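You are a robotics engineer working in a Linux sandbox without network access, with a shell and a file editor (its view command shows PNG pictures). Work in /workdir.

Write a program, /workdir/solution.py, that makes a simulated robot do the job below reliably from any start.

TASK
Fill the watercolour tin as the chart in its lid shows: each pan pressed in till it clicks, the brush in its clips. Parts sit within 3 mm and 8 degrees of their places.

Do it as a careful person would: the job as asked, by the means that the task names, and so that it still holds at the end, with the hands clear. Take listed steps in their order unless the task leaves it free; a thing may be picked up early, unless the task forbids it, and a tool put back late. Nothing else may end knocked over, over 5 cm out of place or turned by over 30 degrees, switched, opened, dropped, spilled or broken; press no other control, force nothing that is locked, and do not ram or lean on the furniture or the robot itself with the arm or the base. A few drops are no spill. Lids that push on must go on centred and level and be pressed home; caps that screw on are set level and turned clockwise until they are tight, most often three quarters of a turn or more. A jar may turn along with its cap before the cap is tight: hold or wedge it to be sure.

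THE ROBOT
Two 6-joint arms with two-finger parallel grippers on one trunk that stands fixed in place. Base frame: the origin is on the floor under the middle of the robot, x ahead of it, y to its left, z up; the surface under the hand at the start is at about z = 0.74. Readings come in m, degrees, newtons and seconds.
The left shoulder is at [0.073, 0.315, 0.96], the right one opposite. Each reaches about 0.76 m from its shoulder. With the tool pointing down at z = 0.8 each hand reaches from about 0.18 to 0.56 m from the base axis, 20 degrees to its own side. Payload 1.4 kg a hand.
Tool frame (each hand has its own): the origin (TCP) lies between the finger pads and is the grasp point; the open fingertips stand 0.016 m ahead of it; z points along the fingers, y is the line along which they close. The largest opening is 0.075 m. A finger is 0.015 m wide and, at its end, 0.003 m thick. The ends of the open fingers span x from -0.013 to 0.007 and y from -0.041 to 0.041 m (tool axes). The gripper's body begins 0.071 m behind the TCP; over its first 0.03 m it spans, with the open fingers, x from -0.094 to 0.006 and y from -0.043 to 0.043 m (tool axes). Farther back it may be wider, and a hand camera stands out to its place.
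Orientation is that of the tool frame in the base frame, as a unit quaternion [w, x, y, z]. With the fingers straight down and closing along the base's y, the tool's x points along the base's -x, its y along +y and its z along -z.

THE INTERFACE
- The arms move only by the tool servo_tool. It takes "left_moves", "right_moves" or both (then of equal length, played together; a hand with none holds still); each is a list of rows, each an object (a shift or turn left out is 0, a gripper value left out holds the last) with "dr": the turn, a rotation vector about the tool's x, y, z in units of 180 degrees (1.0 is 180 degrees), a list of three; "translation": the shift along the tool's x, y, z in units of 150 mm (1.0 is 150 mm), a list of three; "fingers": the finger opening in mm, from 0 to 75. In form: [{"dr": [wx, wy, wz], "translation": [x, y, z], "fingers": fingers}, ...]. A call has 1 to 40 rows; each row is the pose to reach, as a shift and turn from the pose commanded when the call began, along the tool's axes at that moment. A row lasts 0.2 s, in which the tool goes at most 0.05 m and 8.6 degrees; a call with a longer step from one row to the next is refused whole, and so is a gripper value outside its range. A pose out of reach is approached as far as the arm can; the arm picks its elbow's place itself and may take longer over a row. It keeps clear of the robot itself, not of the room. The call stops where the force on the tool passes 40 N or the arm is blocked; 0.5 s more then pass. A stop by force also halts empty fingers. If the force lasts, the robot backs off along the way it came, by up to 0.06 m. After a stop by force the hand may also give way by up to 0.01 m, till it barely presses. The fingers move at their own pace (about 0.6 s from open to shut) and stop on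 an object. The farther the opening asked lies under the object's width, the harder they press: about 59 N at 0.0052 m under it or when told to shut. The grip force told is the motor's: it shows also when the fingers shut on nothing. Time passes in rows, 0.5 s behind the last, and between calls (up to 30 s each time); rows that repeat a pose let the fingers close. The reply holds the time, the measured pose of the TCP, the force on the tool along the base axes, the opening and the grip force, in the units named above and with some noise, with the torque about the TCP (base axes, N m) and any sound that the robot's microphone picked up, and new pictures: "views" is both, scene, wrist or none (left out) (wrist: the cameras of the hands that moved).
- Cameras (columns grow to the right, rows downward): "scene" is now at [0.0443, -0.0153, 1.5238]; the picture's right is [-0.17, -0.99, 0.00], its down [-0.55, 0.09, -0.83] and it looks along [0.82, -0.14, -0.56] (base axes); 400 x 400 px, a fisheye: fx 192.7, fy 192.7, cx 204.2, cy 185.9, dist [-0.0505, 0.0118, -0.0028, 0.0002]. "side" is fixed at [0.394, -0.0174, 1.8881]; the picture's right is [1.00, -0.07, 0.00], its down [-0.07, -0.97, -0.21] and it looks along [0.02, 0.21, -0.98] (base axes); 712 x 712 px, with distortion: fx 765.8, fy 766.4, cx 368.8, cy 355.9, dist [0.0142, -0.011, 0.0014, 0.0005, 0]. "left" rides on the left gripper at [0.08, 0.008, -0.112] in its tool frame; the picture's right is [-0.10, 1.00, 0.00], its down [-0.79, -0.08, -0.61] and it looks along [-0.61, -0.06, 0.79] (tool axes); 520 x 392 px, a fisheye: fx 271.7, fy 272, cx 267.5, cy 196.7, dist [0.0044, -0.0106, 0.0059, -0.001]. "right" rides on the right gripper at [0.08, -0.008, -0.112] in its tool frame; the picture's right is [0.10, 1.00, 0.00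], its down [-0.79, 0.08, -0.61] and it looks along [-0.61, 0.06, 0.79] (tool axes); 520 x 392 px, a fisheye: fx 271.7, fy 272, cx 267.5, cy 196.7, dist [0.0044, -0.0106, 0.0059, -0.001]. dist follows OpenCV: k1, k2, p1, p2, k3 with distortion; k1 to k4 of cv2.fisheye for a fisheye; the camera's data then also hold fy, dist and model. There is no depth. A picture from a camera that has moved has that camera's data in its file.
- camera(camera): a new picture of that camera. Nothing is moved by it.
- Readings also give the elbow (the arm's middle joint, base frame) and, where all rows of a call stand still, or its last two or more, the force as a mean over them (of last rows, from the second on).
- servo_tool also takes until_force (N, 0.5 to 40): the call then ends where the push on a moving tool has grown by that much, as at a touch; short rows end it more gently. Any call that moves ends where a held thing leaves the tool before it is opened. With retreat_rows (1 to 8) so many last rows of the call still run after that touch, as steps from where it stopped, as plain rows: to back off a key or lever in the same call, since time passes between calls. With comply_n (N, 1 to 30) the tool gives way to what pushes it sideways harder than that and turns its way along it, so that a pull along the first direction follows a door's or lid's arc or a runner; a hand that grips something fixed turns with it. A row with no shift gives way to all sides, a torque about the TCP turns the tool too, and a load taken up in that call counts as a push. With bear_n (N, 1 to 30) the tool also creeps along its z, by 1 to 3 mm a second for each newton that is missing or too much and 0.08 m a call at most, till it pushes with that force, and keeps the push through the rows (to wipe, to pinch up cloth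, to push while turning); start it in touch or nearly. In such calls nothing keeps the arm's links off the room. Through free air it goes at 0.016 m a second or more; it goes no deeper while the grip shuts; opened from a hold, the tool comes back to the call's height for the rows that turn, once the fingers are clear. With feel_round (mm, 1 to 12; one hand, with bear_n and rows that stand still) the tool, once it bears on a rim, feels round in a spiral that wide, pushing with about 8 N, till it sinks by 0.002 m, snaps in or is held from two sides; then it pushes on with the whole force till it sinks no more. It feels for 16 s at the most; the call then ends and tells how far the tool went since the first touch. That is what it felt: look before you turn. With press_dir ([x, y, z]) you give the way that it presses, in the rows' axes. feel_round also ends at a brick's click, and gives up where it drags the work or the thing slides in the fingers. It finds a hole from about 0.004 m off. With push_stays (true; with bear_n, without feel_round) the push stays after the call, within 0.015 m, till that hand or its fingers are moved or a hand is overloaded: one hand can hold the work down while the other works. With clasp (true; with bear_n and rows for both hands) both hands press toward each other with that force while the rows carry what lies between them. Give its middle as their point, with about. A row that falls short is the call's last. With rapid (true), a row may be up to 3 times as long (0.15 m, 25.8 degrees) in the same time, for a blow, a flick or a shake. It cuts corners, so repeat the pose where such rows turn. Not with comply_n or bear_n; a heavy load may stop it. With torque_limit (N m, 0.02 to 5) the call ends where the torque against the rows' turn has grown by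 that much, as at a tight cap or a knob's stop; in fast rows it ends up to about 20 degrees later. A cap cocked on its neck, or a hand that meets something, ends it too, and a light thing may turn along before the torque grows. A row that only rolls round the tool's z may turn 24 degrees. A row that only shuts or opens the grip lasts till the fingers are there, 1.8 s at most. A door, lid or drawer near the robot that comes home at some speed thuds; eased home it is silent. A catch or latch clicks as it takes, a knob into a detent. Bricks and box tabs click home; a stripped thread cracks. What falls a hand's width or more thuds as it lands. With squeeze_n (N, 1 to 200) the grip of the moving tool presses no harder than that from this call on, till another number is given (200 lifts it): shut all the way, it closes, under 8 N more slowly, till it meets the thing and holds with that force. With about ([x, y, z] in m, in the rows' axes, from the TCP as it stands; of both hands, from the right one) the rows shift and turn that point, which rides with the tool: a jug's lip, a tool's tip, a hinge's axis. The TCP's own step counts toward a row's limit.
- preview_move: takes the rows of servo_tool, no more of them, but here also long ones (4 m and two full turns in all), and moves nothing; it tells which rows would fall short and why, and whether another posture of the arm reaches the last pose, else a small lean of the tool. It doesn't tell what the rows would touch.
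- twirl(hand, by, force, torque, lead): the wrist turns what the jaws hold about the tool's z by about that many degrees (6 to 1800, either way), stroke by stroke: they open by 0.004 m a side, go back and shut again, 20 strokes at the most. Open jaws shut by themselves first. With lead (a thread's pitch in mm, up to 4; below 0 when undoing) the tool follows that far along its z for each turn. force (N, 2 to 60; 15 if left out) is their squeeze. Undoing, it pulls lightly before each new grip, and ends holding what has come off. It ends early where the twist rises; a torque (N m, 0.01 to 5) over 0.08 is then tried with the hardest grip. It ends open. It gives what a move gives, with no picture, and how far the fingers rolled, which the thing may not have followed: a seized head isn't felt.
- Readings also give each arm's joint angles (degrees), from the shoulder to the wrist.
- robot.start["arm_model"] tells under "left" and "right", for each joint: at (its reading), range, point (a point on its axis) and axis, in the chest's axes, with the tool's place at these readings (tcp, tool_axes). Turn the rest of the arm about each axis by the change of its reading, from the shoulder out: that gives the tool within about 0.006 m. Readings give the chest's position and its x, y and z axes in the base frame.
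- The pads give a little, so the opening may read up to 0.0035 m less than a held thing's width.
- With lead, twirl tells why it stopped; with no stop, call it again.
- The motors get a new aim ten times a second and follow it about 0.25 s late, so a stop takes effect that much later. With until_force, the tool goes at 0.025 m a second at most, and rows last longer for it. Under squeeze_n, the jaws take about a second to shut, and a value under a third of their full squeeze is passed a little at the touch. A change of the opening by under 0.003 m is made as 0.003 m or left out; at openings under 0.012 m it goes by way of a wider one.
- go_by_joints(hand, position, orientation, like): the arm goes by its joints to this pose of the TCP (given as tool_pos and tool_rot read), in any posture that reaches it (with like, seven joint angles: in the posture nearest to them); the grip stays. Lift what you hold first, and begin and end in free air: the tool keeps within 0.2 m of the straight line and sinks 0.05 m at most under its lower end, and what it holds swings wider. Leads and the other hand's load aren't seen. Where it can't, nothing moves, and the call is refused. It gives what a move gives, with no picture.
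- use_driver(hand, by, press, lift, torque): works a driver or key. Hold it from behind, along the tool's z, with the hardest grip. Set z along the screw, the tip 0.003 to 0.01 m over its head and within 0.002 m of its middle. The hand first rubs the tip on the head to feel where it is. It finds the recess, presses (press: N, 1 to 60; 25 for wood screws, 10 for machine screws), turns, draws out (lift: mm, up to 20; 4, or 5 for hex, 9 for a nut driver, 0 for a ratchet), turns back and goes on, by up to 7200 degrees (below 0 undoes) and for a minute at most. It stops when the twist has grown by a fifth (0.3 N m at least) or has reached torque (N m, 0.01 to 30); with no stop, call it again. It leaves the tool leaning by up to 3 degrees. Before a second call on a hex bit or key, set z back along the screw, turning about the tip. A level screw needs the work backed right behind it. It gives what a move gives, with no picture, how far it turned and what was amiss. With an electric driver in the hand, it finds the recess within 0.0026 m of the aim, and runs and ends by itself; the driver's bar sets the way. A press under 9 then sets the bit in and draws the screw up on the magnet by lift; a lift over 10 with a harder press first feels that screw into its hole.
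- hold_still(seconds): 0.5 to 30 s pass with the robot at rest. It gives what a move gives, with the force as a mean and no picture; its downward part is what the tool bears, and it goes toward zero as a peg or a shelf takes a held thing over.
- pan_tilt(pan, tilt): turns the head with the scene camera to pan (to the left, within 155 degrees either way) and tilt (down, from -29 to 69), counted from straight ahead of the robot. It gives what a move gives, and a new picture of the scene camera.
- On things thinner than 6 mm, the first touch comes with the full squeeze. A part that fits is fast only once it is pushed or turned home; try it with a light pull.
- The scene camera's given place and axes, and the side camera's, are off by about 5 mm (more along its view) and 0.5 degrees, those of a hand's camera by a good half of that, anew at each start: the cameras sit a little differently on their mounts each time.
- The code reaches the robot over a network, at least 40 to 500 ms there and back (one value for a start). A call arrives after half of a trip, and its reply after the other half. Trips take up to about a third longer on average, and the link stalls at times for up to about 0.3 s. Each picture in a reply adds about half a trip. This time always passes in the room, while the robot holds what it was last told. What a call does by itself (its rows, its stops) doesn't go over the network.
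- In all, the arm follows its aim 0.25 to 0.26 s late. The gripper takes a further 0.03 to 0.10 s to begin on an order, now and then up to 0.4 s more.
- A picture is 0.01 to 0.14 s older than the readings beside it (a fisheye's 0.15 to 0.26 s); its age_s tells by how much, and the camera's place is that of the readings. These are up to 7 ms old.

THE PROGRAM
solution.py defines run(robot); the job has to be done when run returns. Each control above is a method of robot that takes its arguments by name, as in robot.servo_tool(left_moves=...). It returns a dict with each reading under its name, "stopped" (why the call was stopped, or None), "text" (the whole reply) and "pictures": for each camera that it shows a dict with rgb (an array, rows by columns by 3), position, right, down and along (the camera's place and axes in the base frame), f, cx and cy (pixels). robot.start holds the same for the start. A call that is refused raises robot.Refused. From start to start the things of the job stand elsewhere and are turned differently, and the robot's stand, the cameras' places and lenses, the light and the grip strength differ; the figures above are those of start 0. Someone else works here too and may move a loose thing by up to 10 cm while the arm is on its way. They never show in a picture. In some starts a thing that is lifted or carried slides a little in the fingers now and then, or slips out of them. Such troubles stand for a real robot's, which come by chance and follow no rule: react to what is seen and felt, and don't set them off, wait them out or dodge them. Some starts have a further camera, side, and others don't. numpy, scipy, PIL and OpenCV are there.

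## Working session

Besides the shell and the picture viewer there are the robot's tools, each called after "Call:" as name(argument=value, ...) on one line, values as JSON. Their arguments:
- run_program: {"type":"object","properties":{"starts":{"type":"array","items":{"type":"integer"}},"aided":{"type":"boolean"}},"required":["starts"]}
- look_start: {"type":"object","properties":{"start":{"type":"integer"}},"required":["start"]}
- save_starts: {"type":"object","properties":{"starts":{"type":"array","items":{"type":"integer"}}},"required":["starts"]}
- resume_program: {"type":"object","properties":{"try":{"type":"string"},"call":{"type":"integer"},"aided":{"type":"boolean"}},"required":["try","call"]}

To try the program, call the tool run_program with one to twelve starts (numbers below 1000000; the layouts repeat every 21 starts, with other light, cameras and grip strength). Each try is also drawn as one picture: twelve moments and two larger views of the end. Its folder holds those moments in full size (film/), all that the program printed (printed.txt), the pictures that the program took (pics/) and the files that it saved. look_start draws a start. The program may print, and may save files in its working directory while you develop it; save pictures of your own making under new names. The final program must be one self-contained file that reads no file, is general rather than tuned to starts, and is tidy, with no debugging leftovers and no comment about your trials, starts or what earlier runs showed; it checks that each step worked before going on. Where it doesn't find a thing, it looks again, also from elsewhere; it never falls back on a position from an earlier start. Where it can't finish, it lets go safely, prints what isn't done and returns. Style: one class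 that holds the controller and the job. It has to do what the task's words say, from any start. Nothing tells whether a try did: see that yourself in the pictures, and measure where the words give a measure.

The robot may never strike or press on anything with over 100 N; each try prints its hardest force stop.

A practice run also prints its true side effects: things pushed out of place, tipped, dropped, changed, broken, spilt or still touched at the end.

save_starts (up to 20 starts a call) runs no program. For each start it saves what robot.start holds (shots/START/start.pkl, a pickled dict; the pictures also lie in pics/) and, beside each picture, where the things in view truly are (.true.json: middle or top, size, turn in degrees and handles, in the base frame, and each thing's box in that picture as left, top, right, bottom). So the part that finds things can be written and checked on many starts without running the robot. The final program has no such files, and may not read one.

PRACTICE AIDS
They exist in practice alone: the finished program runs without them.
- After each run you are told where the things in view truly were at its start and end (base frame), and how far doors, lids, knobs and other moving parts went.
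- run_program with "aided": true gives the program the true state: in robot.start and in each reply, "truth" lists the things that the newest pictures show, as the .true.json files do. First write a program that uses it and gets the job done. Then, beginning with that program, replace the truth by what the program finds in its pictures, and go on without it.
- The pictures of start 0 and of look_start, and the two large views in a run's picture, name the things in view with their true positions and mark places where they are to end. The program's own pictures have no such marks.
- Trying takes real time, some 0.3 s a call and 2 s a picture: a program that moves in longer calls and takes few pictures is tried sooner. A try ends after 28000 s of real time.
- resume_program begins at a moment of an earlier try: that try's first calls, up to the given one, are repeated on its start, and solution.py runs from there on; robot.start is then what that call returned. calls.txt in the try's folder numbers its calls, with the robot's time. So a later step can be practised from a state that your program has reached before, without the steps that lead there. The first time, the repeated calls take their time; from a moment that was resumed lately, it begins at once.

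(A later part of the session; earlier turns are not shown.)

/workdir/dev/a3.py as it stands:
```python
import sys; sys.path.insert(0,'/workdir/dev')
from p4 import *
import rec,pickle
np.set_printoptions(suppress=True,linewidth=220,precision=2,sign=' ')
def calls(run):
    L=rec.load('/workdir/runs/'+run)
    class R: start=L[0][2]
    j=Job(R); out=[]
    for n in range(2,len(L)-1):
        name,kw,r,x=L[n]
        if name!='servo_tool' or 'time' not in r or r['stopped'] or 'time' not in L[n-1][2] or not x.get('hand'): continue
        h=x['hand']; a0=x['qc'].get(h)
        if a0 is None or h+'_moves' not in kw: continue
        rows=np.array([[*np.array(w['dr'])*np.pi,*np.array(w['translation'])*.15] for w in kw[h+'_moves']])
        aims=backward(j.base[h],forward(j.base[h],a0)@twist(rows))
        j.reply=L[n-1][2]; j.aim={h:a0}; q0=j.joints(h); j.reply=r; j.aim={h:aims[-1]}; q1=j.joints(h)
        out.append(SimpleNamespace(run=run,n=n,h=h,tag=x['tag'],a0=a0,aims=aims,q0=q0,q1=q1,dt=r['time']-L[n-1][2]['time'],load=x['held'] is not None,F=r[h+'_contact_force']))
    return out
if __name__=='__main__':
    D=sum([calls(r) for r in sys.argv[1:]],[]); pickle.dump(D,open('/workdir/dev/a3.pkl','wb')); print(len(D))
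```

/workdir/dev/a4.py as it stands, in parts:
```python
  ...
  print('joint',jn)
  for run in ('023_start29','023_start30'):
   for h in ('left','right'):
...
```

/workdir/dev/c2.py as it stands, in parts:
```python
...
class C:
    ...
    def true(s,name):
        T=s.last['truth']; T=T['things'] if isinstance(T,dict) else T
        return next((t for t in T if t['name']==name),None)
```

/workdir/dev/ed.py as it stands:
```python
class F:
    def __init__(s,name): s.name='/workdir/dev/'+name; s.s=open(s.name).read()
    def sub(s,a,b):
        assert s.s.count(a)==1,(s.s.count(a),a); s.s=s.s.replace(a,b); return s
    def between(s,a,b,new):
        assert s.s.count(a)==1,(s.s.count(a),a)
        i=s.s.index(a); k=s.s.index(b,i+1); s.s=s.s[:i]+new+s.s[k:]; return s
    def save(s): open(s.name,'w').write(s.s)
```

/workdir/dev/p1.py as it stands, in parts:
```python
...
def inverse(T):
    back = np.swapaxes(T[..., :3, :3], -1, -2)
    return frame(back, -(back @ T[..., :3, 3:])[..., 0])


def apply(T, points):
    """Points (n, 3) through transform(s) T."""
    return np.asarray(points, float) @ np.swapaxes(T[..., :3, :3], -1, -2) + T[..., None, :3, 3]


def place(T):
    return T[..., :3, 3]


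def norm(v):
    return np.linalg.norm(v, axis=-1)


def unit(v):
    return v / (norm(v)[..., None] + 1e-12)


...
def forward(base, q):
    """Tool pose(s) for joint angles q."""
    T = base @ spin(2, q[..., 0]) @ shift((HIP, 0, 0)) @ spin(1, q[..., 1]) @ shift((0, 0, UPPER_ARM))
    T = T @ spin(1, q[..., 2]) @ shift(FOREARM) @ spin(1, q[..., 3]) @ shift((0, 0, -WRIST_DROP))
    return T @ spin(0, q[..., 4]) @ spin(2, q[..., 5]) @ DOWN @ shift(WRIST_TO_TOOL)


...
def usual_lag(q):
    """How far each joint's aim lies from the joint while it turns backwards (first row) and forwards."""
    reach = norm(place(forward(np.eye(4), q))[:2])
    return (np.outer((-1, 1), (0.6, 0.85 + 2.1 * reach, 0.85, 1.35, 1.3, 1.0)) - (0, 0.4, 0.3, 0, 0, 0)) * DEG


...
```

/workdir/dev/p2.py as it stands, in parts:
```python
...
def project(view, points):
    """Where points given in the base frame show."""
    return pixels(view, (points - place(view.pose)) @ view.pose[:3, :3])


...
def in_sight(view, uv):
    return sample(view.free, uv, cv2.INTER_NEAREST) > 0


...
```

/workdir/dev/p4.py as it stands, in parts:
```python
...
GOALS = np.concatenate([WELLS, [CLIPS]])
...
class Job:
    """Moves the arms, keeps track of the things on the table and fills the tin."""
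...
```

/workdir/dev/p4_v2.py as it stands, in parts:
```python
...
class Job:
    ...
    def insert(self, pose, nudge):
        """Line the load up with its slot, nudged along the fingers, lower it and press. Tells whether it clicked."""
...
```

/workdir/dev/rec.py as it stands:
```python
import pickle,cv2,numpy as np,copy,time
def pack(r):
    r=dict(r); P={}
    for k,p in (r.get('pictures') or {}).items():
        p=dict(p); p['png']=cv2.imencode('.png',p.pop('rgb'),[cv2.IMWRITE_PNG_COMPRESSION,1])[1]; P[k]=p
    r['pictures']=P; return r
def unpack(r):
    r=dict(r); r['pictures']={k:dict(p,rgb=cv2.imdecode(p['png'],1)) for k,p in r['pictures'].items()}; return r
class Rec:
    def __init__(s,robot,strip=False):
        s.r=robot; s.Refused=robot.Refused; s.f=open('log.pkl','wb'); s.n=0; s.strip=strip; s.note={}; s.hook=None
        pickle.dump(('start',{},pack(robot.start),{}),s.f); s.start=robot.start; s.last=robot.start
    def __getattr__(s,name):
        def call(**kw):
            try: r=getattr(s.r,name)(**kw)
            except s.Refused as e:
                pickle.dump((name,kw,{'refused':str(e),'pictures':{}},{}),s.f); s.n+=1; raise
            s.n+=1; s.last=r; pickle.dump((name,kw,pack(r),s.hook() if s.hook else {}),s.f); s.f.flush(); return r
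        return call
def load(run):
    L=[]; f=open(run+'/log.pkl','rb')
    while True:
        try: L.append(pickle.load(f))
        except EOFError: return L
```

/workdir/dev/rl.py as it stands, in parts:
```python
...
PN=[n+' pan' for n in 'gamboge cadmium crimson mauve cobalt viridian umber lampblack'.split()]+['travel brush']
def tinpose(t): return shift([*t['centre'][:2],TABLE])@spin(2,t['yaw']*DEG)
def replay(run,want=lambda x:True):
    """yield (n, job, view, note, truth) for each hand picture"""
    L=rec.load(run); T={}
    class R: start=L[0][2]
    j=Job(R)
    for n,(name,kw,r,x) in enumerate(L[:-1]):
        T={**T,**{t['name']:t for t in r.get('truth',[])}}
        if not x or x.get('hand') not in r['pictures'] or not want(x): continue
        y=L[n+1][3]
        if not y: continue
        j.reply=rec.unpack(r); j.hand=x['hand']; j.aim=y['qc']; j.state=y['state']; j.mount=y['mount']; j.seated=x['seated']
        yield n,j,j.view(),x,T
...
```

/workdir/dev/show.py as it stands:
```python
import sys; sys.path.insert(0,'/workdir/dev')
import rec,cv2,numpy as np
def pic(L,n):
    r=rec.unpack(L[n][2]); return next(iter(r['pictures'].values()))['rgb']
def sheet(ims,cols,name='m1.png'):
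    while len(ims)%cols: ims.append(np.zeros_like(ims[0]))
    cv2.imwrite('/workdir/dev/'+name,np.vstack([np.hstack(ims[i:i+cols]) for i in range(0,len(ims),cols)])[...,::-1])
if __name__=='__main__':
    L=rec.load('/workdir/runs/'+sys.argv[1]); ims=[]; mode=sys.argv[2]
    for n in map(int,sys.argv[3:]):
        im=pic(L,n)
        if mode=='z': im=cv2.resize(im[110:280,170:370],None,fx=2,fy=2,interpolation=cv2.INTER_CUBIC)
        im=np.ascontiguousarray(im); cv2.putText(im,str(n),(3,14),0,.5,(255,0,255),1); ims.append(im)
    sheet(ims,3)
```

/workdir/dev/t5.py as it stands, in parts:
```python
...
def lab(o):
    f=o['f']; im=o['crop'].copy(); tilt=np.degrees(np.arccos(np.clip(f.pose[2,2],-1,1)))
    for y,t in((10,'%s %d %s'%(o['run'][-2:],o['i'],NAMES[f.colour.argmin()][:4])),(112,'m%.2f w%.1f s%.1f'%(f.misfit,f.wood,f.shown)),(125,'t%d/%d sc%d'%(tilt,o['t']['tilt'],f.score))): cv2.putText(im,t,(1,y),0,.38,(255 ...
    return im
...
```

View /workdir/dev/m1.png

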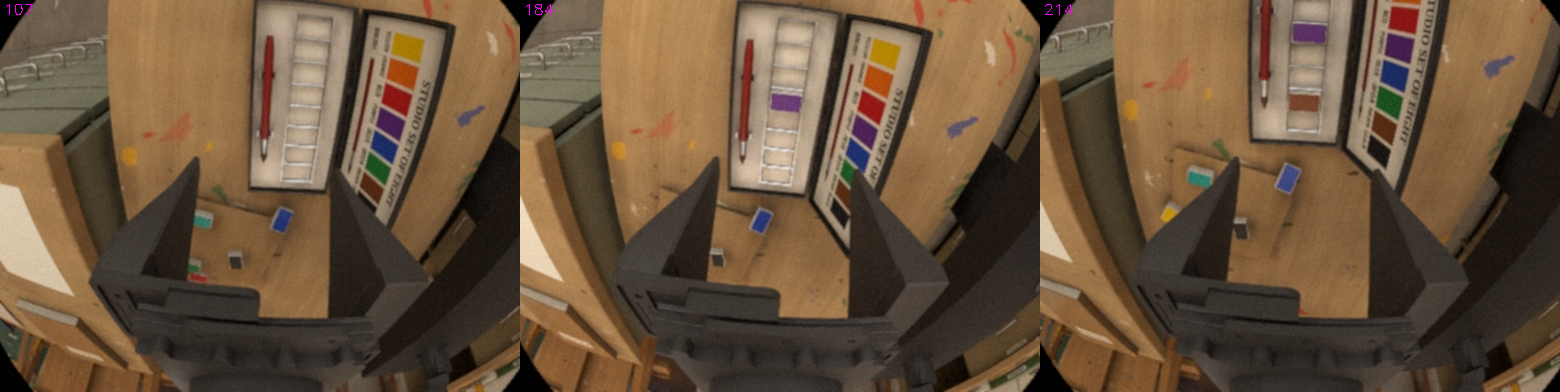

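```bash
cd /workdir; grep -v -E "settle" runs/025_start30/dbg.txt | cut -c1-140; python - <<'E'
import sys; sys.path.insert(0,'dev')
import rec
L=rec.load('runs/025_start30')
print(set(str(l[2].get('heard')) for l in L))
E
ls start0 start0/pics; cat start0/pics/000_scene.true.json 2>/dev/null | head -c 1500
```

```text
  0 POKE travel brush t=258 true [-1.1 -0.   1. ] yaw 0 tilt 19
  6   line 12 n3 [1.6 1.4] z 13.8 [-0.8 -0.5 -0.2]
  8   line 8 n1 [ 0.3 -0.3] z 10.1 [-0.5 -0.2 -0.2]
 11   sink n3 [-0.1 -0.6  1.9] 
 12    F [0.1, 0.1, 11.4] press 0.7713 true [-1.1 -0.   1. ] yaw 0 tilt 21
 13    F [-2.9, -2.3, 17.5] press 0.7703 true [-1.1 -0.   1. ] yaw 0 tilt 20
 14    F [-1.3, -2.8, 23.8] press 0.7693 true [-1.1 -0.   1. ] yaw 1 tilt 17
 15    F [1.4, -0.5, 27.7] press 0.7672 true [-1.1 -0.   1. ] yaw 1 tilt 16
 16    F [-0.1, -1.0, 28.2] press 0.7672 true [-1.1 -0.   1. ] yaw 1 tilt 15
 17    F [0.5, 0.7, 3.3] press 0.7731 true [-1.1 -0.   1. ] yaw 1 tilt 14
 18   left travel brush true [-1.1 -0.   1. ] yaw 0 tilt 14
 18 POKE travel brush t=301 true [-31.1  -0.    1. ] yaw 0 tilt 14
 22   line 12 n1 [-1.8 -1.3] z 11.5 [-0.5  0.5 -0. ]
 24   line 8 n1 [-0.4 -0.6] z 8.7 [-0.9  0.4 -0. ]
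 26   sink n2 [-1.4 -1.   0.8] 
 27    F [-4.5, -3.2, 11.4] press 0.7722 true [-31.1  -0.    1. ] yaw 0 tilt 19
 28    F [-0.3, -0.2, 18.0] press 0.771 true [-31.1  -0.    1. ] yaw 0 tilt 23
 29    F [-0.5, 0.3, 22.4] press 0.7704 true [-31.1  -0.    1. ] yaw 0 tilt 24
 30    F [0.3, 0.4, 27.9] press 0.7677 true [-31.1  -0.    1. ] yaw 0 tilt 24
 31    F [-2.2, -1.3, 26.7] press 0.7667 true [-31.1  -0.    1. ] yaw 0 tilt 23
 32    F [-1.4, -1.1, 3.8] press 0.7739 true [-31.1  -0.    1. ] yaw 0 tilt 24
 33   left travel brush true [-31.1  -0.    1. ] yaw 0 tilt 24
 33 POKE travel brush t=335 true [28.9 -0.   1. ] yaw 0 tilt 24
 37   line 12 n1 [-1.2 -1. ] z 13.8 [-0.7  0.   0.3]
 40   line 8 n2 [1.  0.6] z 8.6 [-0.9 -0.1 -0.2]
 43   sink n3 [0.4 0.4 2.6] 
 44    F [-0.1, -0.1, 13.2] press 0.7727 true [28.9 -0.   1. ] yaw 0 tilt 25
 45    F [-1.3, -0.9, 18.0] press 0.7716 true [28.9 -0.   1. ] yaw 0 tilt 25
 46    F [-2.3, -2.2, 24.5] press 0.7708 true [28.9 -0.   1. ] yaw 0 tilt 25
 47    F [-1.7, -0.7, 27.2] press 0.7655 true [28.9 -0.   1. ] yaw 0 tilt 23
 48    F [1.3, 0.4, 28.0] press 0.7666 true [28.9 -0.   1. ] yaw 0 tilt 22
 49    F [0.5, 0.2, 5.4] press 0.7744 true [28.9 -0.   1. ] yaw 0 tilt 18
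 50   left travel brush true [28.9 -0.   1. ] yaw 0 tilt 18
 50 t=372 cpu 2
{'None'}
start0:
pics

start0/pics:
000_left.json
000_left.png
000_right.json
000_right.png
000_scene.json
000_scene.png
000_side.json
000_side.png
```

```bash
cd /workdir; ls pics shots | head -40; cat start0/pics/000_side.json | head -c 900; echo; python - <<'E'
import json,glob
f=sorted(glob.glob('/workdir/shots/0/*/*.true.json')+glob.glob('/workdir/shots/0/*.true.json')); print(f)
d=json.load(open(f[-1]))
d=d if isinstance(d,list) else d.get('things',d)
for t in d:
    if 'brush' in t['name'] or 'tin' in t['name'] or 'gamboge' in t['name']: print(t)
E
```

```text
pics:

shots:
0
1
10
100
1000
1001
1002
1003
101
102
103
104
105
106
107
11
12
13
14
15
16
17
18
19
2
20
21
22
26
3
34
4
42
47
5
55
6
{"position": [0.394, -0.0174, 1.8881], "right": [0.9973, -0.0734, 0.0], "down": [-0.0718, -0.9746, -0.2122], "along": [0.0156, 0.2117, -0.9772], "f": 765.8, "cx": 368.8, "cy": 355.9, "fy": 766.4, "dist": [0.0142, -0.011, 0.0014, 0.0005, 0], "model": "radial", "age_s": 0.089}
['/workdir/shots/0/pics/000_left.true.json', '/workdir/shots/0/pics/000_right.true.json', '/workdir/shots/0/pics/000_scene.true.json', '/workdir/shots/0/pics/000_side.true.json']
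{'name': 'watercolour tin', 'centre': [0.527, 0.088, 0.746], 'size': [0.206, 0.092, 0.013], 'yaw': -85.0, 'tilt': 0, 'foot_top_z': [0.74, 0.753], 'box': [408, 368, 494, 516]}
{'name': 'travel brush', 'centre': [0.476, -0.12, 0.762], 'size': [0.132, 0.009, 0.009], 'yaw': -90.0, 'tilt': 2, 'foot_top_z': [0.757, 0.767], 'box': [423, 542, 436, 640]}
{'name': 'gamboge pan', 'centre': [0.467, 0.23, 0.754], 'size': [0.019, 0.03, 0.012], 'yaw': -91.0, 'tilt': 0, 'foot_top_z': [0.748, 0.76], 'box': [392, 343, 413, 358]}
{'name': 'brush board', 'centre': [0.538, -0.12, 0.751], 'size': [0.15, 0.15, 0.023], 'yaw': -90.0, 'tilt': 0, 'foot_top_z': [0.74, 0.763], 'box': [416, 528, 531, 646]}
```

View /workdir/start0/pics/000_side.png

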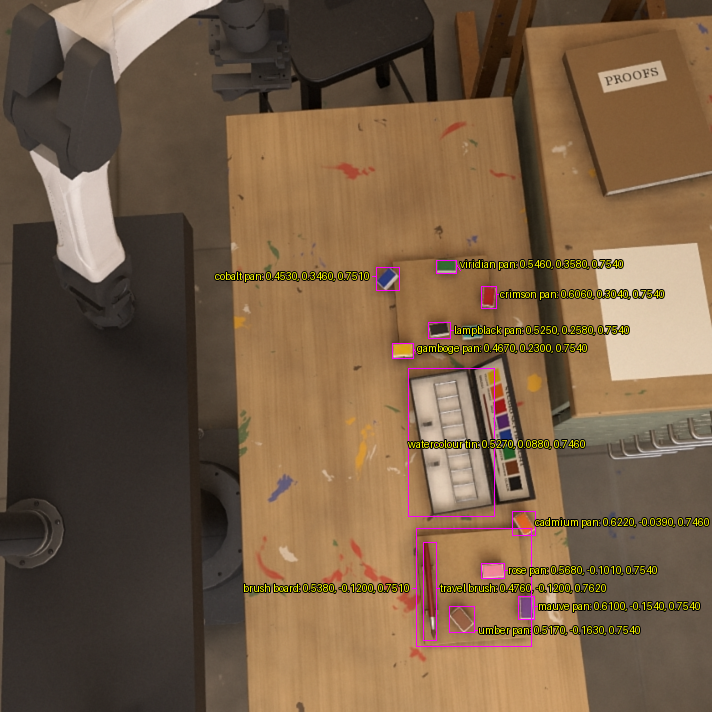

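```bash
cd /workdir; python - <<'E'
import sys; sys.path.insert(0,'dev')
from rl import *
out=[]
for run in ('023_start29','024_start29','025_start30'):
  best=[]
  L=rec.load('runs/'+run); 
  for n,j,v,x,T in replay('runs/'+run,lambda x:x['tag'] in('deliver','poke')):
    if n>320: break
    for sx in (-0.03,0.03):
        p=apply(j.tin,[(sx,CLIP_Y,0.011)])[0]; uv=project(v,p[None])
        d=place(v.pose)-p
        if in_sight(v,uv)[0] and 45<uv[0,0]<475 and 45<uv[0,1]<345:
            e=apply(inverse(j.tin),[place(v.pose)])[0]-(sx,CLIP_Y,0.011)
            im=cv2.resize(cv2.getRectSubPix(v.rgb,(64,64),tuple(map(float,uv[0]))),None,fx=6,fy=6,interpolation=cv2.INTER_CUBIC)
            for q in ((0,0,.0054),(0,0,.012),(0,-.0042,.012),(0,.0042,.012)):
                u=(project(v,apply(j.tin,[np.add(q,(sx,CLIP_Y,0))]))[0]-uv[0]+32)*6
                cv2.circle(im,tuple(map(int,u)),2,(0,255,255) if q[2]>.01 else (255,0,255),-1)
            cv2.putText(im,'%s %d %s'%(run[:3],n,np.round(e*1e3)),(3,14),0,.5,(255,0,255),1)
            best.append((norm(d)/abs(unit(e)[0])**1.5,im))
  best.sort(key=lambda b:b[0]); out+=[b[1] for b in best[:9:3]]
sheet(out[:8],4)
E
```

```text
Traceback (most recent call last):
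  File "<stdin>", line 7, in <module>
  File "/workdir/dev/rl.py", line 19, in replay
    yield n,j,j.view(),x,T
              ~~~~~~^^
  File "/workdir/dev/p4.py", line 255, in view
    self.play([self.aim[hand]], views="wrist")
    ~~~~~~~~~^^^^^^^^^^^^^^^^^^^^^^^^^^^^^^^^^
  File "/workdir/dev/p4.py", line 120, in play
    self.reply = self.robot.servo_tool(**{hand + "_moves": rows}, views=views)
                 ^^^^^^^^^^^^^^^^^^^^^
AttributeError: type object 'R' has no attribute 'servo_tool'
```

View /workdir/dev/m1.png

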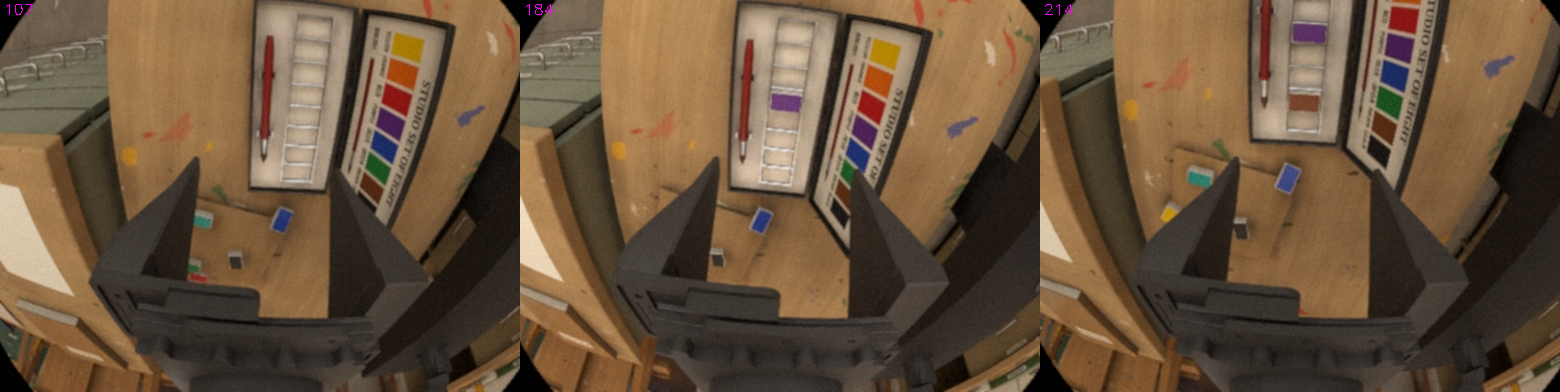

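```bash
cd /workdir; python - <<'E'
import sys; sys.path.insert(0,'dev')
from ed import F
F('rl.py').sub("    j=Job(R)\n","    j=Job(R); j.play=lambda *a,**k:None\n").save()
from rl import *
out=[]
for run in ('023_start29','024_start29','025_start30'):
  best=[]
  for n,j,v,x,T in replay('runs/'+run,lambda x:x['tag'] in('deliver','poke')):
    if n>320: break
    for sx in (-0.03,0.03):
        p=apply(j.tin,[(sx,CLIP_Y,0.011)])[0]; uv=project(v,p[None])
        d=place(v.pose)-p
        if in_sight(v,uv)[0] and 45<uv[0,0]<475 and 45<uv[0,1]<345:
            e=apply(inverse(j.tin),[place(v.pose)])[0]-(sx,CLIP_Y,0.011)
            im=cv2.resize(cv2.getRectSubPix(v.rgb,(64,64),tuple(map(float,uv[0]))),None,fx=6,fy=6,interpolation=cv2.INTER_CUBIC)
            for q in ((0,0,.0054),(0,0,.012),(0,-.0042,.012),(0,.0042,.012)):
                u=(project(v,apply(j.tin,[np.add(q,(sx,CLIP_Y,0))]))[0]-uv[0]+32)*6
                cv2.circle(im,tuple(map(int,u)),2,(0,255,255) if q[2]>.01 else (255,0,255),-1)
            cv2.putText(im,'%s %d %s'%(run[:3],n,np.round(e*1e3)),(3,14),0,.5,(255,0,255),1)
            best.append((norm(d)/abs(unit(e)[0])**1.5,im))
  best.sort(key=lambda b:b[0]); out+=[b[1] for b in best[:9:3]]
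sheet(out[:8],4)
E
```

```text
(no output)
```

View /workdir/dev/m1.png

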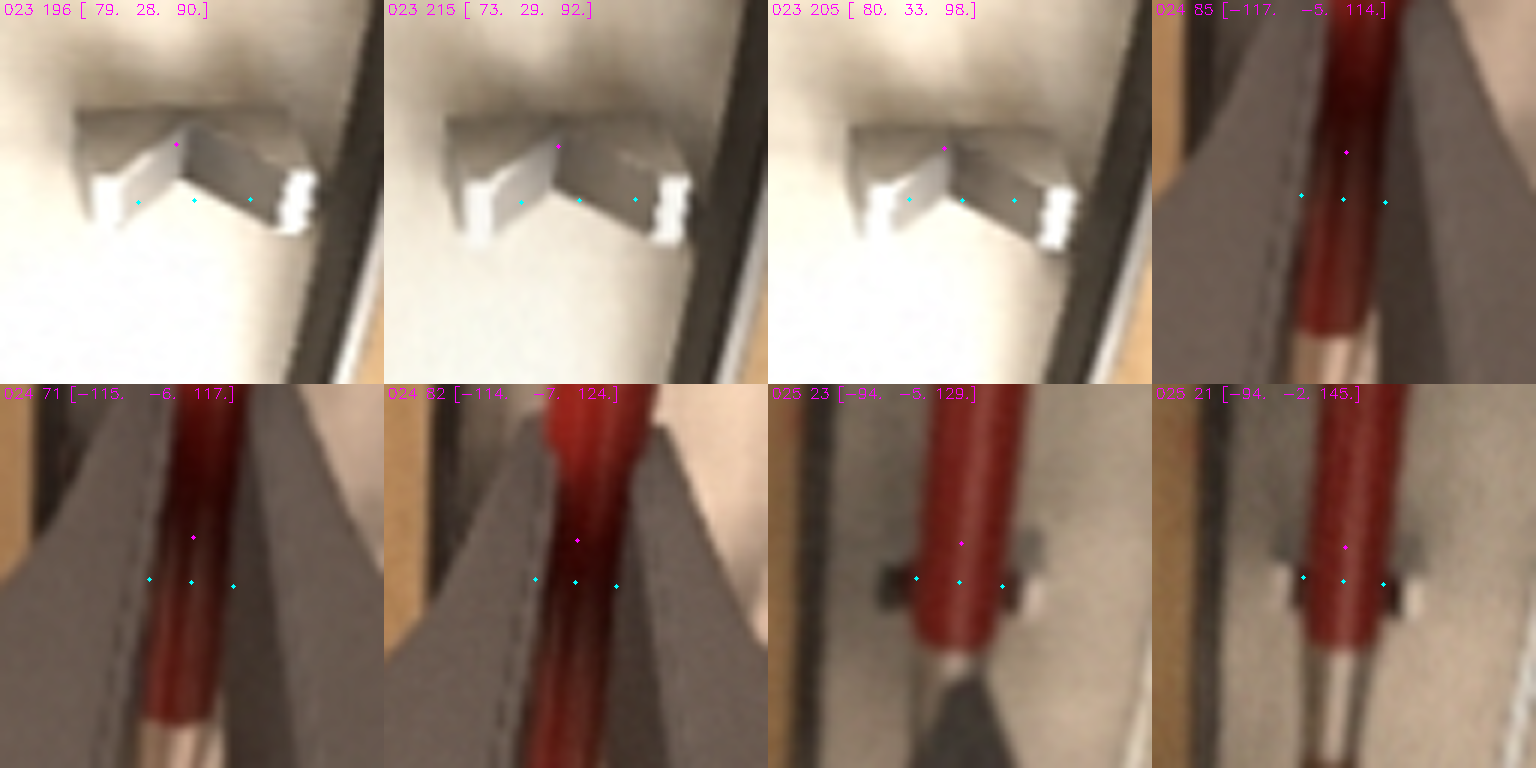

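```bash
cd /workdir/dev; awk '$1>=115 && $1<=134' ../runs/024_start30/dbg.txt | cut -c1-150; python a3.py 023_start30 024_start29 024_start30 025_start30; cat > a5.py <<'E'
from a3 import *
D=pickle.load(open('a3.pkl','rb'))
# shoulder-only calls
prev=None; R=[]
for d in D:
    mv=np.abs(d.aims[-1]-d.aims[0])/DEG
    if len(d.aims)>=4 and mv[1]>0.03 and np.delete(mv,1).max()<1e-3:
        second=prev is not None and prev.n==d.n-1
        r=norm(place(forward(np.eye(4),d.q1))[:2])
        if d.tag=='fetch': R.append((second,r,(d.aims[-1,1]-d.q0[1])/DEG,(d.q1-d.q0)[1]/DEG,(d.aims[-1,1]-d.q1[1])/DEG,(d.a0-d.q0)[1]/DEG,len(d.aims))); print(d.run[-6:],d.n,d.h[0],'2nd' if second else '1st','r %.2f'%r,'rows',len(d.aims),'lead0 %.2f'%R[-1][5],'aim-q0 %.2f moved %.2f lag %.2f'%R[-1][2:5],'usual %.2f'%(usual_lag(d.q1)[1,1]/DEG),np.delete(d.q1-d.q0,1)/DEG)
        prev=d
E
python a5.py | head -50
```

```text
115 FETCH cadmium pan t=281
115   plan right final 2.2 pitch 5 w 19 [ 25.3  47.4  -3.8 -48.4  -3.9 -16.7]
117   stock [ 386.6 -254.7 1000.2] ['ora(461,-224)', 'bla(423,-169)', 'bla(450,-168)', 'bla(480,-151)']
117   plan right final 3.5 pitch 10 w 30 [ 28.5  43.    3.9 -50.6   7.   69.9]
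119   meas False err [  5.5 -29.2  -0.1] tilt 0/0 misfit 0.062
119 Trying again: the thing is not where it was
119 RECOVER
121 FETCH mauve pan t=296
121   plan right final 2.7 pitch 15 w 30 [ 32.   44.3   1.3 -52.1  11.3  65.8]
123   plan right final 2.7 pitch 20 w 30 [ 30.   42.8   4.2 -55.2  16.   67.3]
125   meas True err [ 2.3  1.3 -0.3] tilt 0/0 misfit 0.049
126     settle [ 0.    3.41  0.   -3.56  0.14 -0.05] [-0.1  -0.   -0.02  0.1  -0.12  0.07]
126   line 9 n1 [-0.4 -1.3] z 9.8 [-0.2 -0.5 -0.1]
127   meas True err [ 2.6  0.9 -0.2] tilt 0/0 misfit 0.066
128     settle [ 0.    0.67  0.   -0.65  0.4   0.29] [ 0.    0.32  0.02 -0.16  0.03 -0.3 ]
129     settle [ 0.   -0.33  0.    0.14 -0.03  0.29] [ 0.19 -0.13  0.01 -0.05  0.04 -0.29]
130     settle [ 0.    0.12  0.    0.04 -0.56  0.24] [-0.16 -0.14  0.   -0.03 -0.16 -0.24]
131     settle [0.   0.15 0.   0.03 0.61 0.29] [-0.04 -0.16 -0.02 -0.04  0.36 -0.29]
131   line 4 n4 [0.2 1. ] z 6.0 [ 0.2 -1.1 -0.2]
133   sink n2 [-0.9  0.9 -3.6] 
134   held [ 2.6 -0.  14.1] gap 0.0291
134   plan right final 1.8 pitch 20 w 30 [ 29.9  43.2   4.6 -56.   16.3  67.4]
1848
tart30 75 r 1st r 0.41 rows 8 lead0 0.55 aim-q0 1.91 moved 0.46 lag 1.45 usual 1.31 [ 0.09 -0.   -0.12 -0.02  0.  ]
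tart30 104 r 1st r 0.50 rows 10 lead0 -1.31 aim-q0 2.27 moved 0.59 lag 1.68 usual 1.49 [ 0.04 -0.03 -0.03  0.03  0.  ]
tart30 133 r 1st r 0.43 rows 9 lead0 0.63 aim-q0 2.00 moved 0.42 lag 1.59 usual 1.36 [ 0.1   0.03 -0.01 -0.02  0.  ]
tart30 134 r 2nd r 0.43 rows 4 lead0 1.59 aim-q0 1.67 moved 0.01 lag 1.67 usual 1.36 [-0.08 -0.01 -0.01  0.02 -0.01]
tart30 135 r 2nd r 0.43 rows 4 lead0 1.67 aim-q0 1.75 moved 0.02 lag 1.73 usual 1.36 [ 0.08  0.02  0.01 -0.02  0.01]
tart30 170 l 1st r 0.53 rows 9 lead0 -1.39 aim-q0 2.27 moved 0.71 lag 1.55 usual 1.56 [ 0.04  0.02 -0.1  -0.11 -0.  ]
tart30 285 l 1st r 0.47 rows 6 lead0 0.52 aim-q0 1.87 moved 0.10 lag 1.78 usual 1.44 [ 0.09 -0.   -0.04 -0.02 -0.12]
tart30 286 l 2nd r 0.47 rows 5 lead0 1.78 aim-q0 2.01 moved 0.02 lag 1.99 usual 1.44 [ 0.01  0.   -0.01  0.    0.01]
tart30 287 l 2nd r 0.47 rows 5 lead0 1.99 aim-q0 2.20 moved 0.25 lag 1.95 usual 1.44 [-0.09  0.01 -0.07  0.02  0.12]
tart30 325 l 1st r 0.43 rows 8 lead0 0.62 aim-q0 1.90 moved 0.05 lag 1.84 usual 1.35 [-0.    0.08 -0.13  0.02  0.  ]
tart30 326 l 2nd r 0.43 rows 7 lead0 1.84 aim-q0 2.23 moved 0.31 lag 1.93 usual 1.35 [ 0.  0.  0. -0.  0.]
tart30 354 l 1st r 0.49 rows 9 lead0 0.76 aim-q0 2.19 moved 0.46 lag 1.73 usual 1.48 [-0.09 -0.02 -0.04  0.02 -0.  ]
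tart30 355 l 2nd r 0.49 rows 4 lead0 1.73 aim-q0 1.85 moved -0.01 lag 1.86 usual 1.48 [ 0.09  0.07 -0.03 -0.02 -0.01]
tart30 356 l 2nd r 0.49 rows 4 lead0 1.86 aim-q0 1.95 moved 0.45 lag 1.51 usual 1.48 [-0.   -0.05  0.04 -0.    0.01]
tart30 456 r 1st r 0.47 rows 5 lead0 0.44 aim-q0 1.80 moved 0.44 lag 1.36 usual 1.44 [ 0.09 -0.12  0.   -0.02  0.02]
tart30 568 l 1st r 0.31 rows 12 lead0 0.49 aim-q0 2.07 moved 0.77 lag 1.30 usual 1.11 [ 0.08  0.03 -0.11  0.03 -0.01]
tart30 569 l 2nd r 0.31 rows 4 lead0 1.30 aim-q0 1.42 moved 0.12 lag 1.30 usual 1.10 [-0.04  0.02  0.01 -0.02  0.  ]
tart30 597 r 1st r 0.27 rows 11 lead0 0.28 aim-q0 1.83 moved 0.75 lag 1.08 usual 1.02 [ 0.12 -0.01 -0.23 -0.01  0.  ]
tart30 642 r 1st r 0.37 rows 12 lead0 0.58 aim-q0 2.16 moved 0.57 lag 1.59 usual 1.23 [ 0.02 -0.03 -0.02  0.01 -0.  ]
tart30 643 r 2nd r 0.37 rows 6 lead0 1.59 aim-q0 1.95 moved 0.50 lag 1.45 usual 1.22 [ 0.02  0.03  0.02  0.01  0.  ]
tart30 733 r 1st r 0.52 rows 9 lead0 0.91 aim-q0 2.23 moved 0.26 lag 1.97 usual 1.54 [ 0.06  0.07 -0.38  0.01  0.01]
tart30 734 r 2nd r 0.52 rows 6 lead0 1.97 aim-q0 2.24 moved -0.03 lag 2.27 usual 1.54 [ 0.02  0.52 -0.64 -0.04 -0.01]
tart30 826 l 1st r 0.29 rows 12 lead0 0.45 aim-q0 2.02 moved 0.75 lag 1.27 usual 1.06 [ 0.24  0.    0.01 -0.02  0.01]
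tart30 827 l 2nd r 0.29 rows 5 lead0 1.27 aim-q0 1.46 moved 0.01 lag 1.45 usual 1.06 [-0.11  0.01  0.    0.02 -0.01]
tart30 828 l 2nd r 0.29 rows 5 lead0 1.45 aim-q0 1.63 moved 0.41 lag 1.22 usual 1.05 [-0.06  0.01  0.01 -0.03 -0.1 ]
tart30 929 l 1st r 0.31 rows 12 lead0 0.48 aim-q0 2.00 moved 0.75 lag 1.25 usual 1.11 [ 0.01 -0.01 -0.01  0.   -0.  ]
tart30 930 l 2nd r 0.31 rows 4 lead0 1.25 aim-q0 1.33 moved 0.01 lag 1.32 usual 1.11 [ 0.01  0.   -0.    0.01 -0.  ]
tart30 1020 l 1st r 0.32 rows 12 lead0 0.59 aim-q0 2.02 moved 0.65 lag 1.37 usual 1.12 [ 0.08 -0.04 -0.02 -0.03  0.04]
tart30 1021 l 2nd r 0.32 rows 5 lead0 1.37 aim-q0 1.62 moved 0.01 lag 1.61 usual 1.12 [ 0.06  0.   -0.    0.03 -0.  ]
tart30 1022 l 2nd r 0.32 rows 5 lead0 1.61 aim-q0 1.84 moved 0.40 lag 1.44 usual 1.12 [ 0.07  0.01  0.01 -0.02  0.  ]
tart30 1115 l 1st r 0.31 rows 13 lead0 0.68 aim-q0 2.10 moved 0.74 lag 1.35 usual 1.11 [ 0.14 -0.01  0.01 -0.12 -0.  ]
tart30 1116 l 2nd r 0.31 rows 5 lead0 1.35 aim-q0 1.58 moved 0.19 lag 1.39 usual 1.11 [ 0.01  0.    0.01  0.   -0.  ]
tart30 1229 l 1st r 0.31 rows 10 lead0 0.34 aim-q0 1.79 moved 0.87 lag 0.92 usual 1.10 [ 0.07  0.    0.   -0.08 -0.  ]
tart29 58 r 1st r 0.37 rows 10 lead0 0.49 aim-q0 1.74 moved 0.10 lag 1.64 usual 1.22 [-0.05  0.03 -0.1  -0.08  0.  ]
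tart29 59 r 2nd r 0.37 rows 9 lead0 1.64 aim-q0 2.29 moved 0.82 lag 1.47 usual 1.22 [-0.01 -0.01 -0.02 -0.01 -0.  ]
tart29 156 l 1st r 0.54 rows 7 lead0 0.55 aim-q0 1.77 moved 0.40 lag 1.37 usual 1.59 [-0.05 -0.01 -0.02 -0.01 -0.  ]
tart29 177 l 1st r 0.44 rows 7 lead0 0.38 aim-q0 1.58 moved 0.00 lag 1.58 usual 1.37 [-0.04  0.05 -0.11 -0.01  0.  ]
tart29 178 l 2nd r 0.44 rows 7 lead0 1.58 aim-q0 1.99 moved 0.47 lag 1.51 usual 1.37 [ 0.1  -0.03 -0.01 -0.09 -0.01]
tart29 218 l 1st r 0.51 rows 7 lead0 0.51 aim-q0 1.70 moved 0.06 lag 1.64 usual 1.52 [ 0.17  0.03 -0.06 -0.11  0.01]
tart29 219 l 2nd r 0.51 rows 6 lead0 1.64 aim-q0 1.95 moved 0.19 lag 1.75 usual 1.52 [-0.06 -0.01 -0.01  0.1   0.  ]
tart29 282 r 1st r 0.53 rows 11 lead0 1.02 aim-q0 2.15 moved 0.27 lag 1.89 usual 1.57 [-0.03  0.08 -0.35  0.04  0.01]
tart29 283 r 2nd r 0.53 rows 8 lead0 1.89 aim-q0 2.44 moved 0.69 lag 1.75 usual 1.56 [ 0.05  0.1   0.01 -0.02  0.  ]
tart30 81 r 1st r 0.37 rows 10 lead0 0.51 aim-q0 1.79 moved 0.28 lag 1.51 usual 1.23 [ 0.13 -0.03 -0.03 -0.01 -0.01]
tart30 82 r 2nd r 0.37 rows 8 lead0 1.51 aim-q0 2.05 moved 0.67 lag 1.38 usual 1.22 [-0.14 -0.01  0.01  0.01  0.  ]
tart30 132 r 1st r 0.50 rows 10 lead0 -1.27 aim-q0 2.01 moved 0.11 lag 1.90 usual 1.49 [-0.1  -0.01 -0.13  0.01 -0.  ]
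tart30 133 r 2nd r 0.49 rows 9 lead0 1.90 aim-q0 2.63 moved 1.06 lag 1.57 usual 1.48 [ 0.09 -0.    0.01 -0.02  0.  ]
tart30 193 r 1st r 0.44 rows 9 lead0 0.56 aim-q0 1.78 moved 0.06 lag 1.72 usual 1.36 [ 0.09 -0.02 -0.03  0.03 -0.01]
tart30 194 r 2nd r 0.43 rows 8 lead0 1.72 aim-q0 2.35 moved 0.70 lag 1.64 usual 1.36 [-0.05  0.01  0.   -0.01  0.  ]
```

```bash
cd /workdir/dev; cat > a6.py <<'E'
from rl import *
for run in ('023_start29','023_start30','024_start29','024_start30'):
    L=rec.load('/workdir/runs/'+run); T={}; out=[]
    for n in range(1,min(len(L)-6,720)):
        T.update({t['name']:t for t in L[n][2].get('truth',[])}); x=L[n][3]
        if x.get('tag')=='press' and L[n-1][3].get('tag')!='press' and x['held'] is not None and x['slot']<8:
            tips=apply(inverse(x['held']),[(0.0065,0,.016),(-.004,0,.016)])[:,2].min()
            t,w=T[PN[x['slot']]],T['watercolour tin']; off=apply(inverse(tinpose(w)@GOALS[x['slot']]),[t['centre']])[0]*1e3
            snap=any(L[k][2].get('heard') for k in range(n,n+5))
            if norm(off[:2])<1.6: out.append((round(tips*1e3,1),round(off[2]),'S' if snap else '-'))
    print(run,sorted(out))
E
python a6.py; python show.py 024_start30 f 117 119 125
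```

```text
023_start29 [(np.float64(-3.4), 1, '-'), (np.float64(-2.9), 1, '-'), (np.float64(-2.0), 3, '-'), (np.float64(-2.0), 3, '-'), (np.float64(-2.0), 3, '-'), (np.float64(-1.6), 1, '-'), (np.float64(-1.5), 1, '-'), (np.float64(-1.2), 1, '-'), (np.float64(-1.1), 1, '-'), (np.float64(-1.0), 1, '-'), (np.float64(0.4), 1, 'S'), (np.float64(1.2), 1, '-'), (np.float64(1.2), 1, '-'), (np.float64(1.2), 1, '-'), (np.float64(1.3), 1, 'S'), (np.float64(2.0), 1, 'S')]
023_start30 [(np.float64(-2.4), 2, '-'), (np.float64(-1.9), 2, '-'), (np.float64(-1.9), 2, '-'), (np.float64(-1.4), 2, '-'), (np.float64(-1.3), 2, '-'), (np.float64(-1.3), 2, '-'), (np.float64(-0.4), 1, '-'), (np.float64(-0.2), 3, '-'), (np.float64(0.2), 1, 'S'), (np.float64(0.9), 1, 'S'), (np.float64(1.2), 1, 'S'), (np.float64(1.2), 1, 'S'), (np.float64(1.7), 1, 'S'), (np.float64(1.7), 1, 'S'), (np.float64(2.2), 1, 'S')]
024_start29 [(np.float64(-0.0), 1, 'S')]
024_start30 [(np.float64(-3.9), 4, '-'), (np.float64(-3.8), 3, '-'), (np.float64(0.0), 1, '-')]
```

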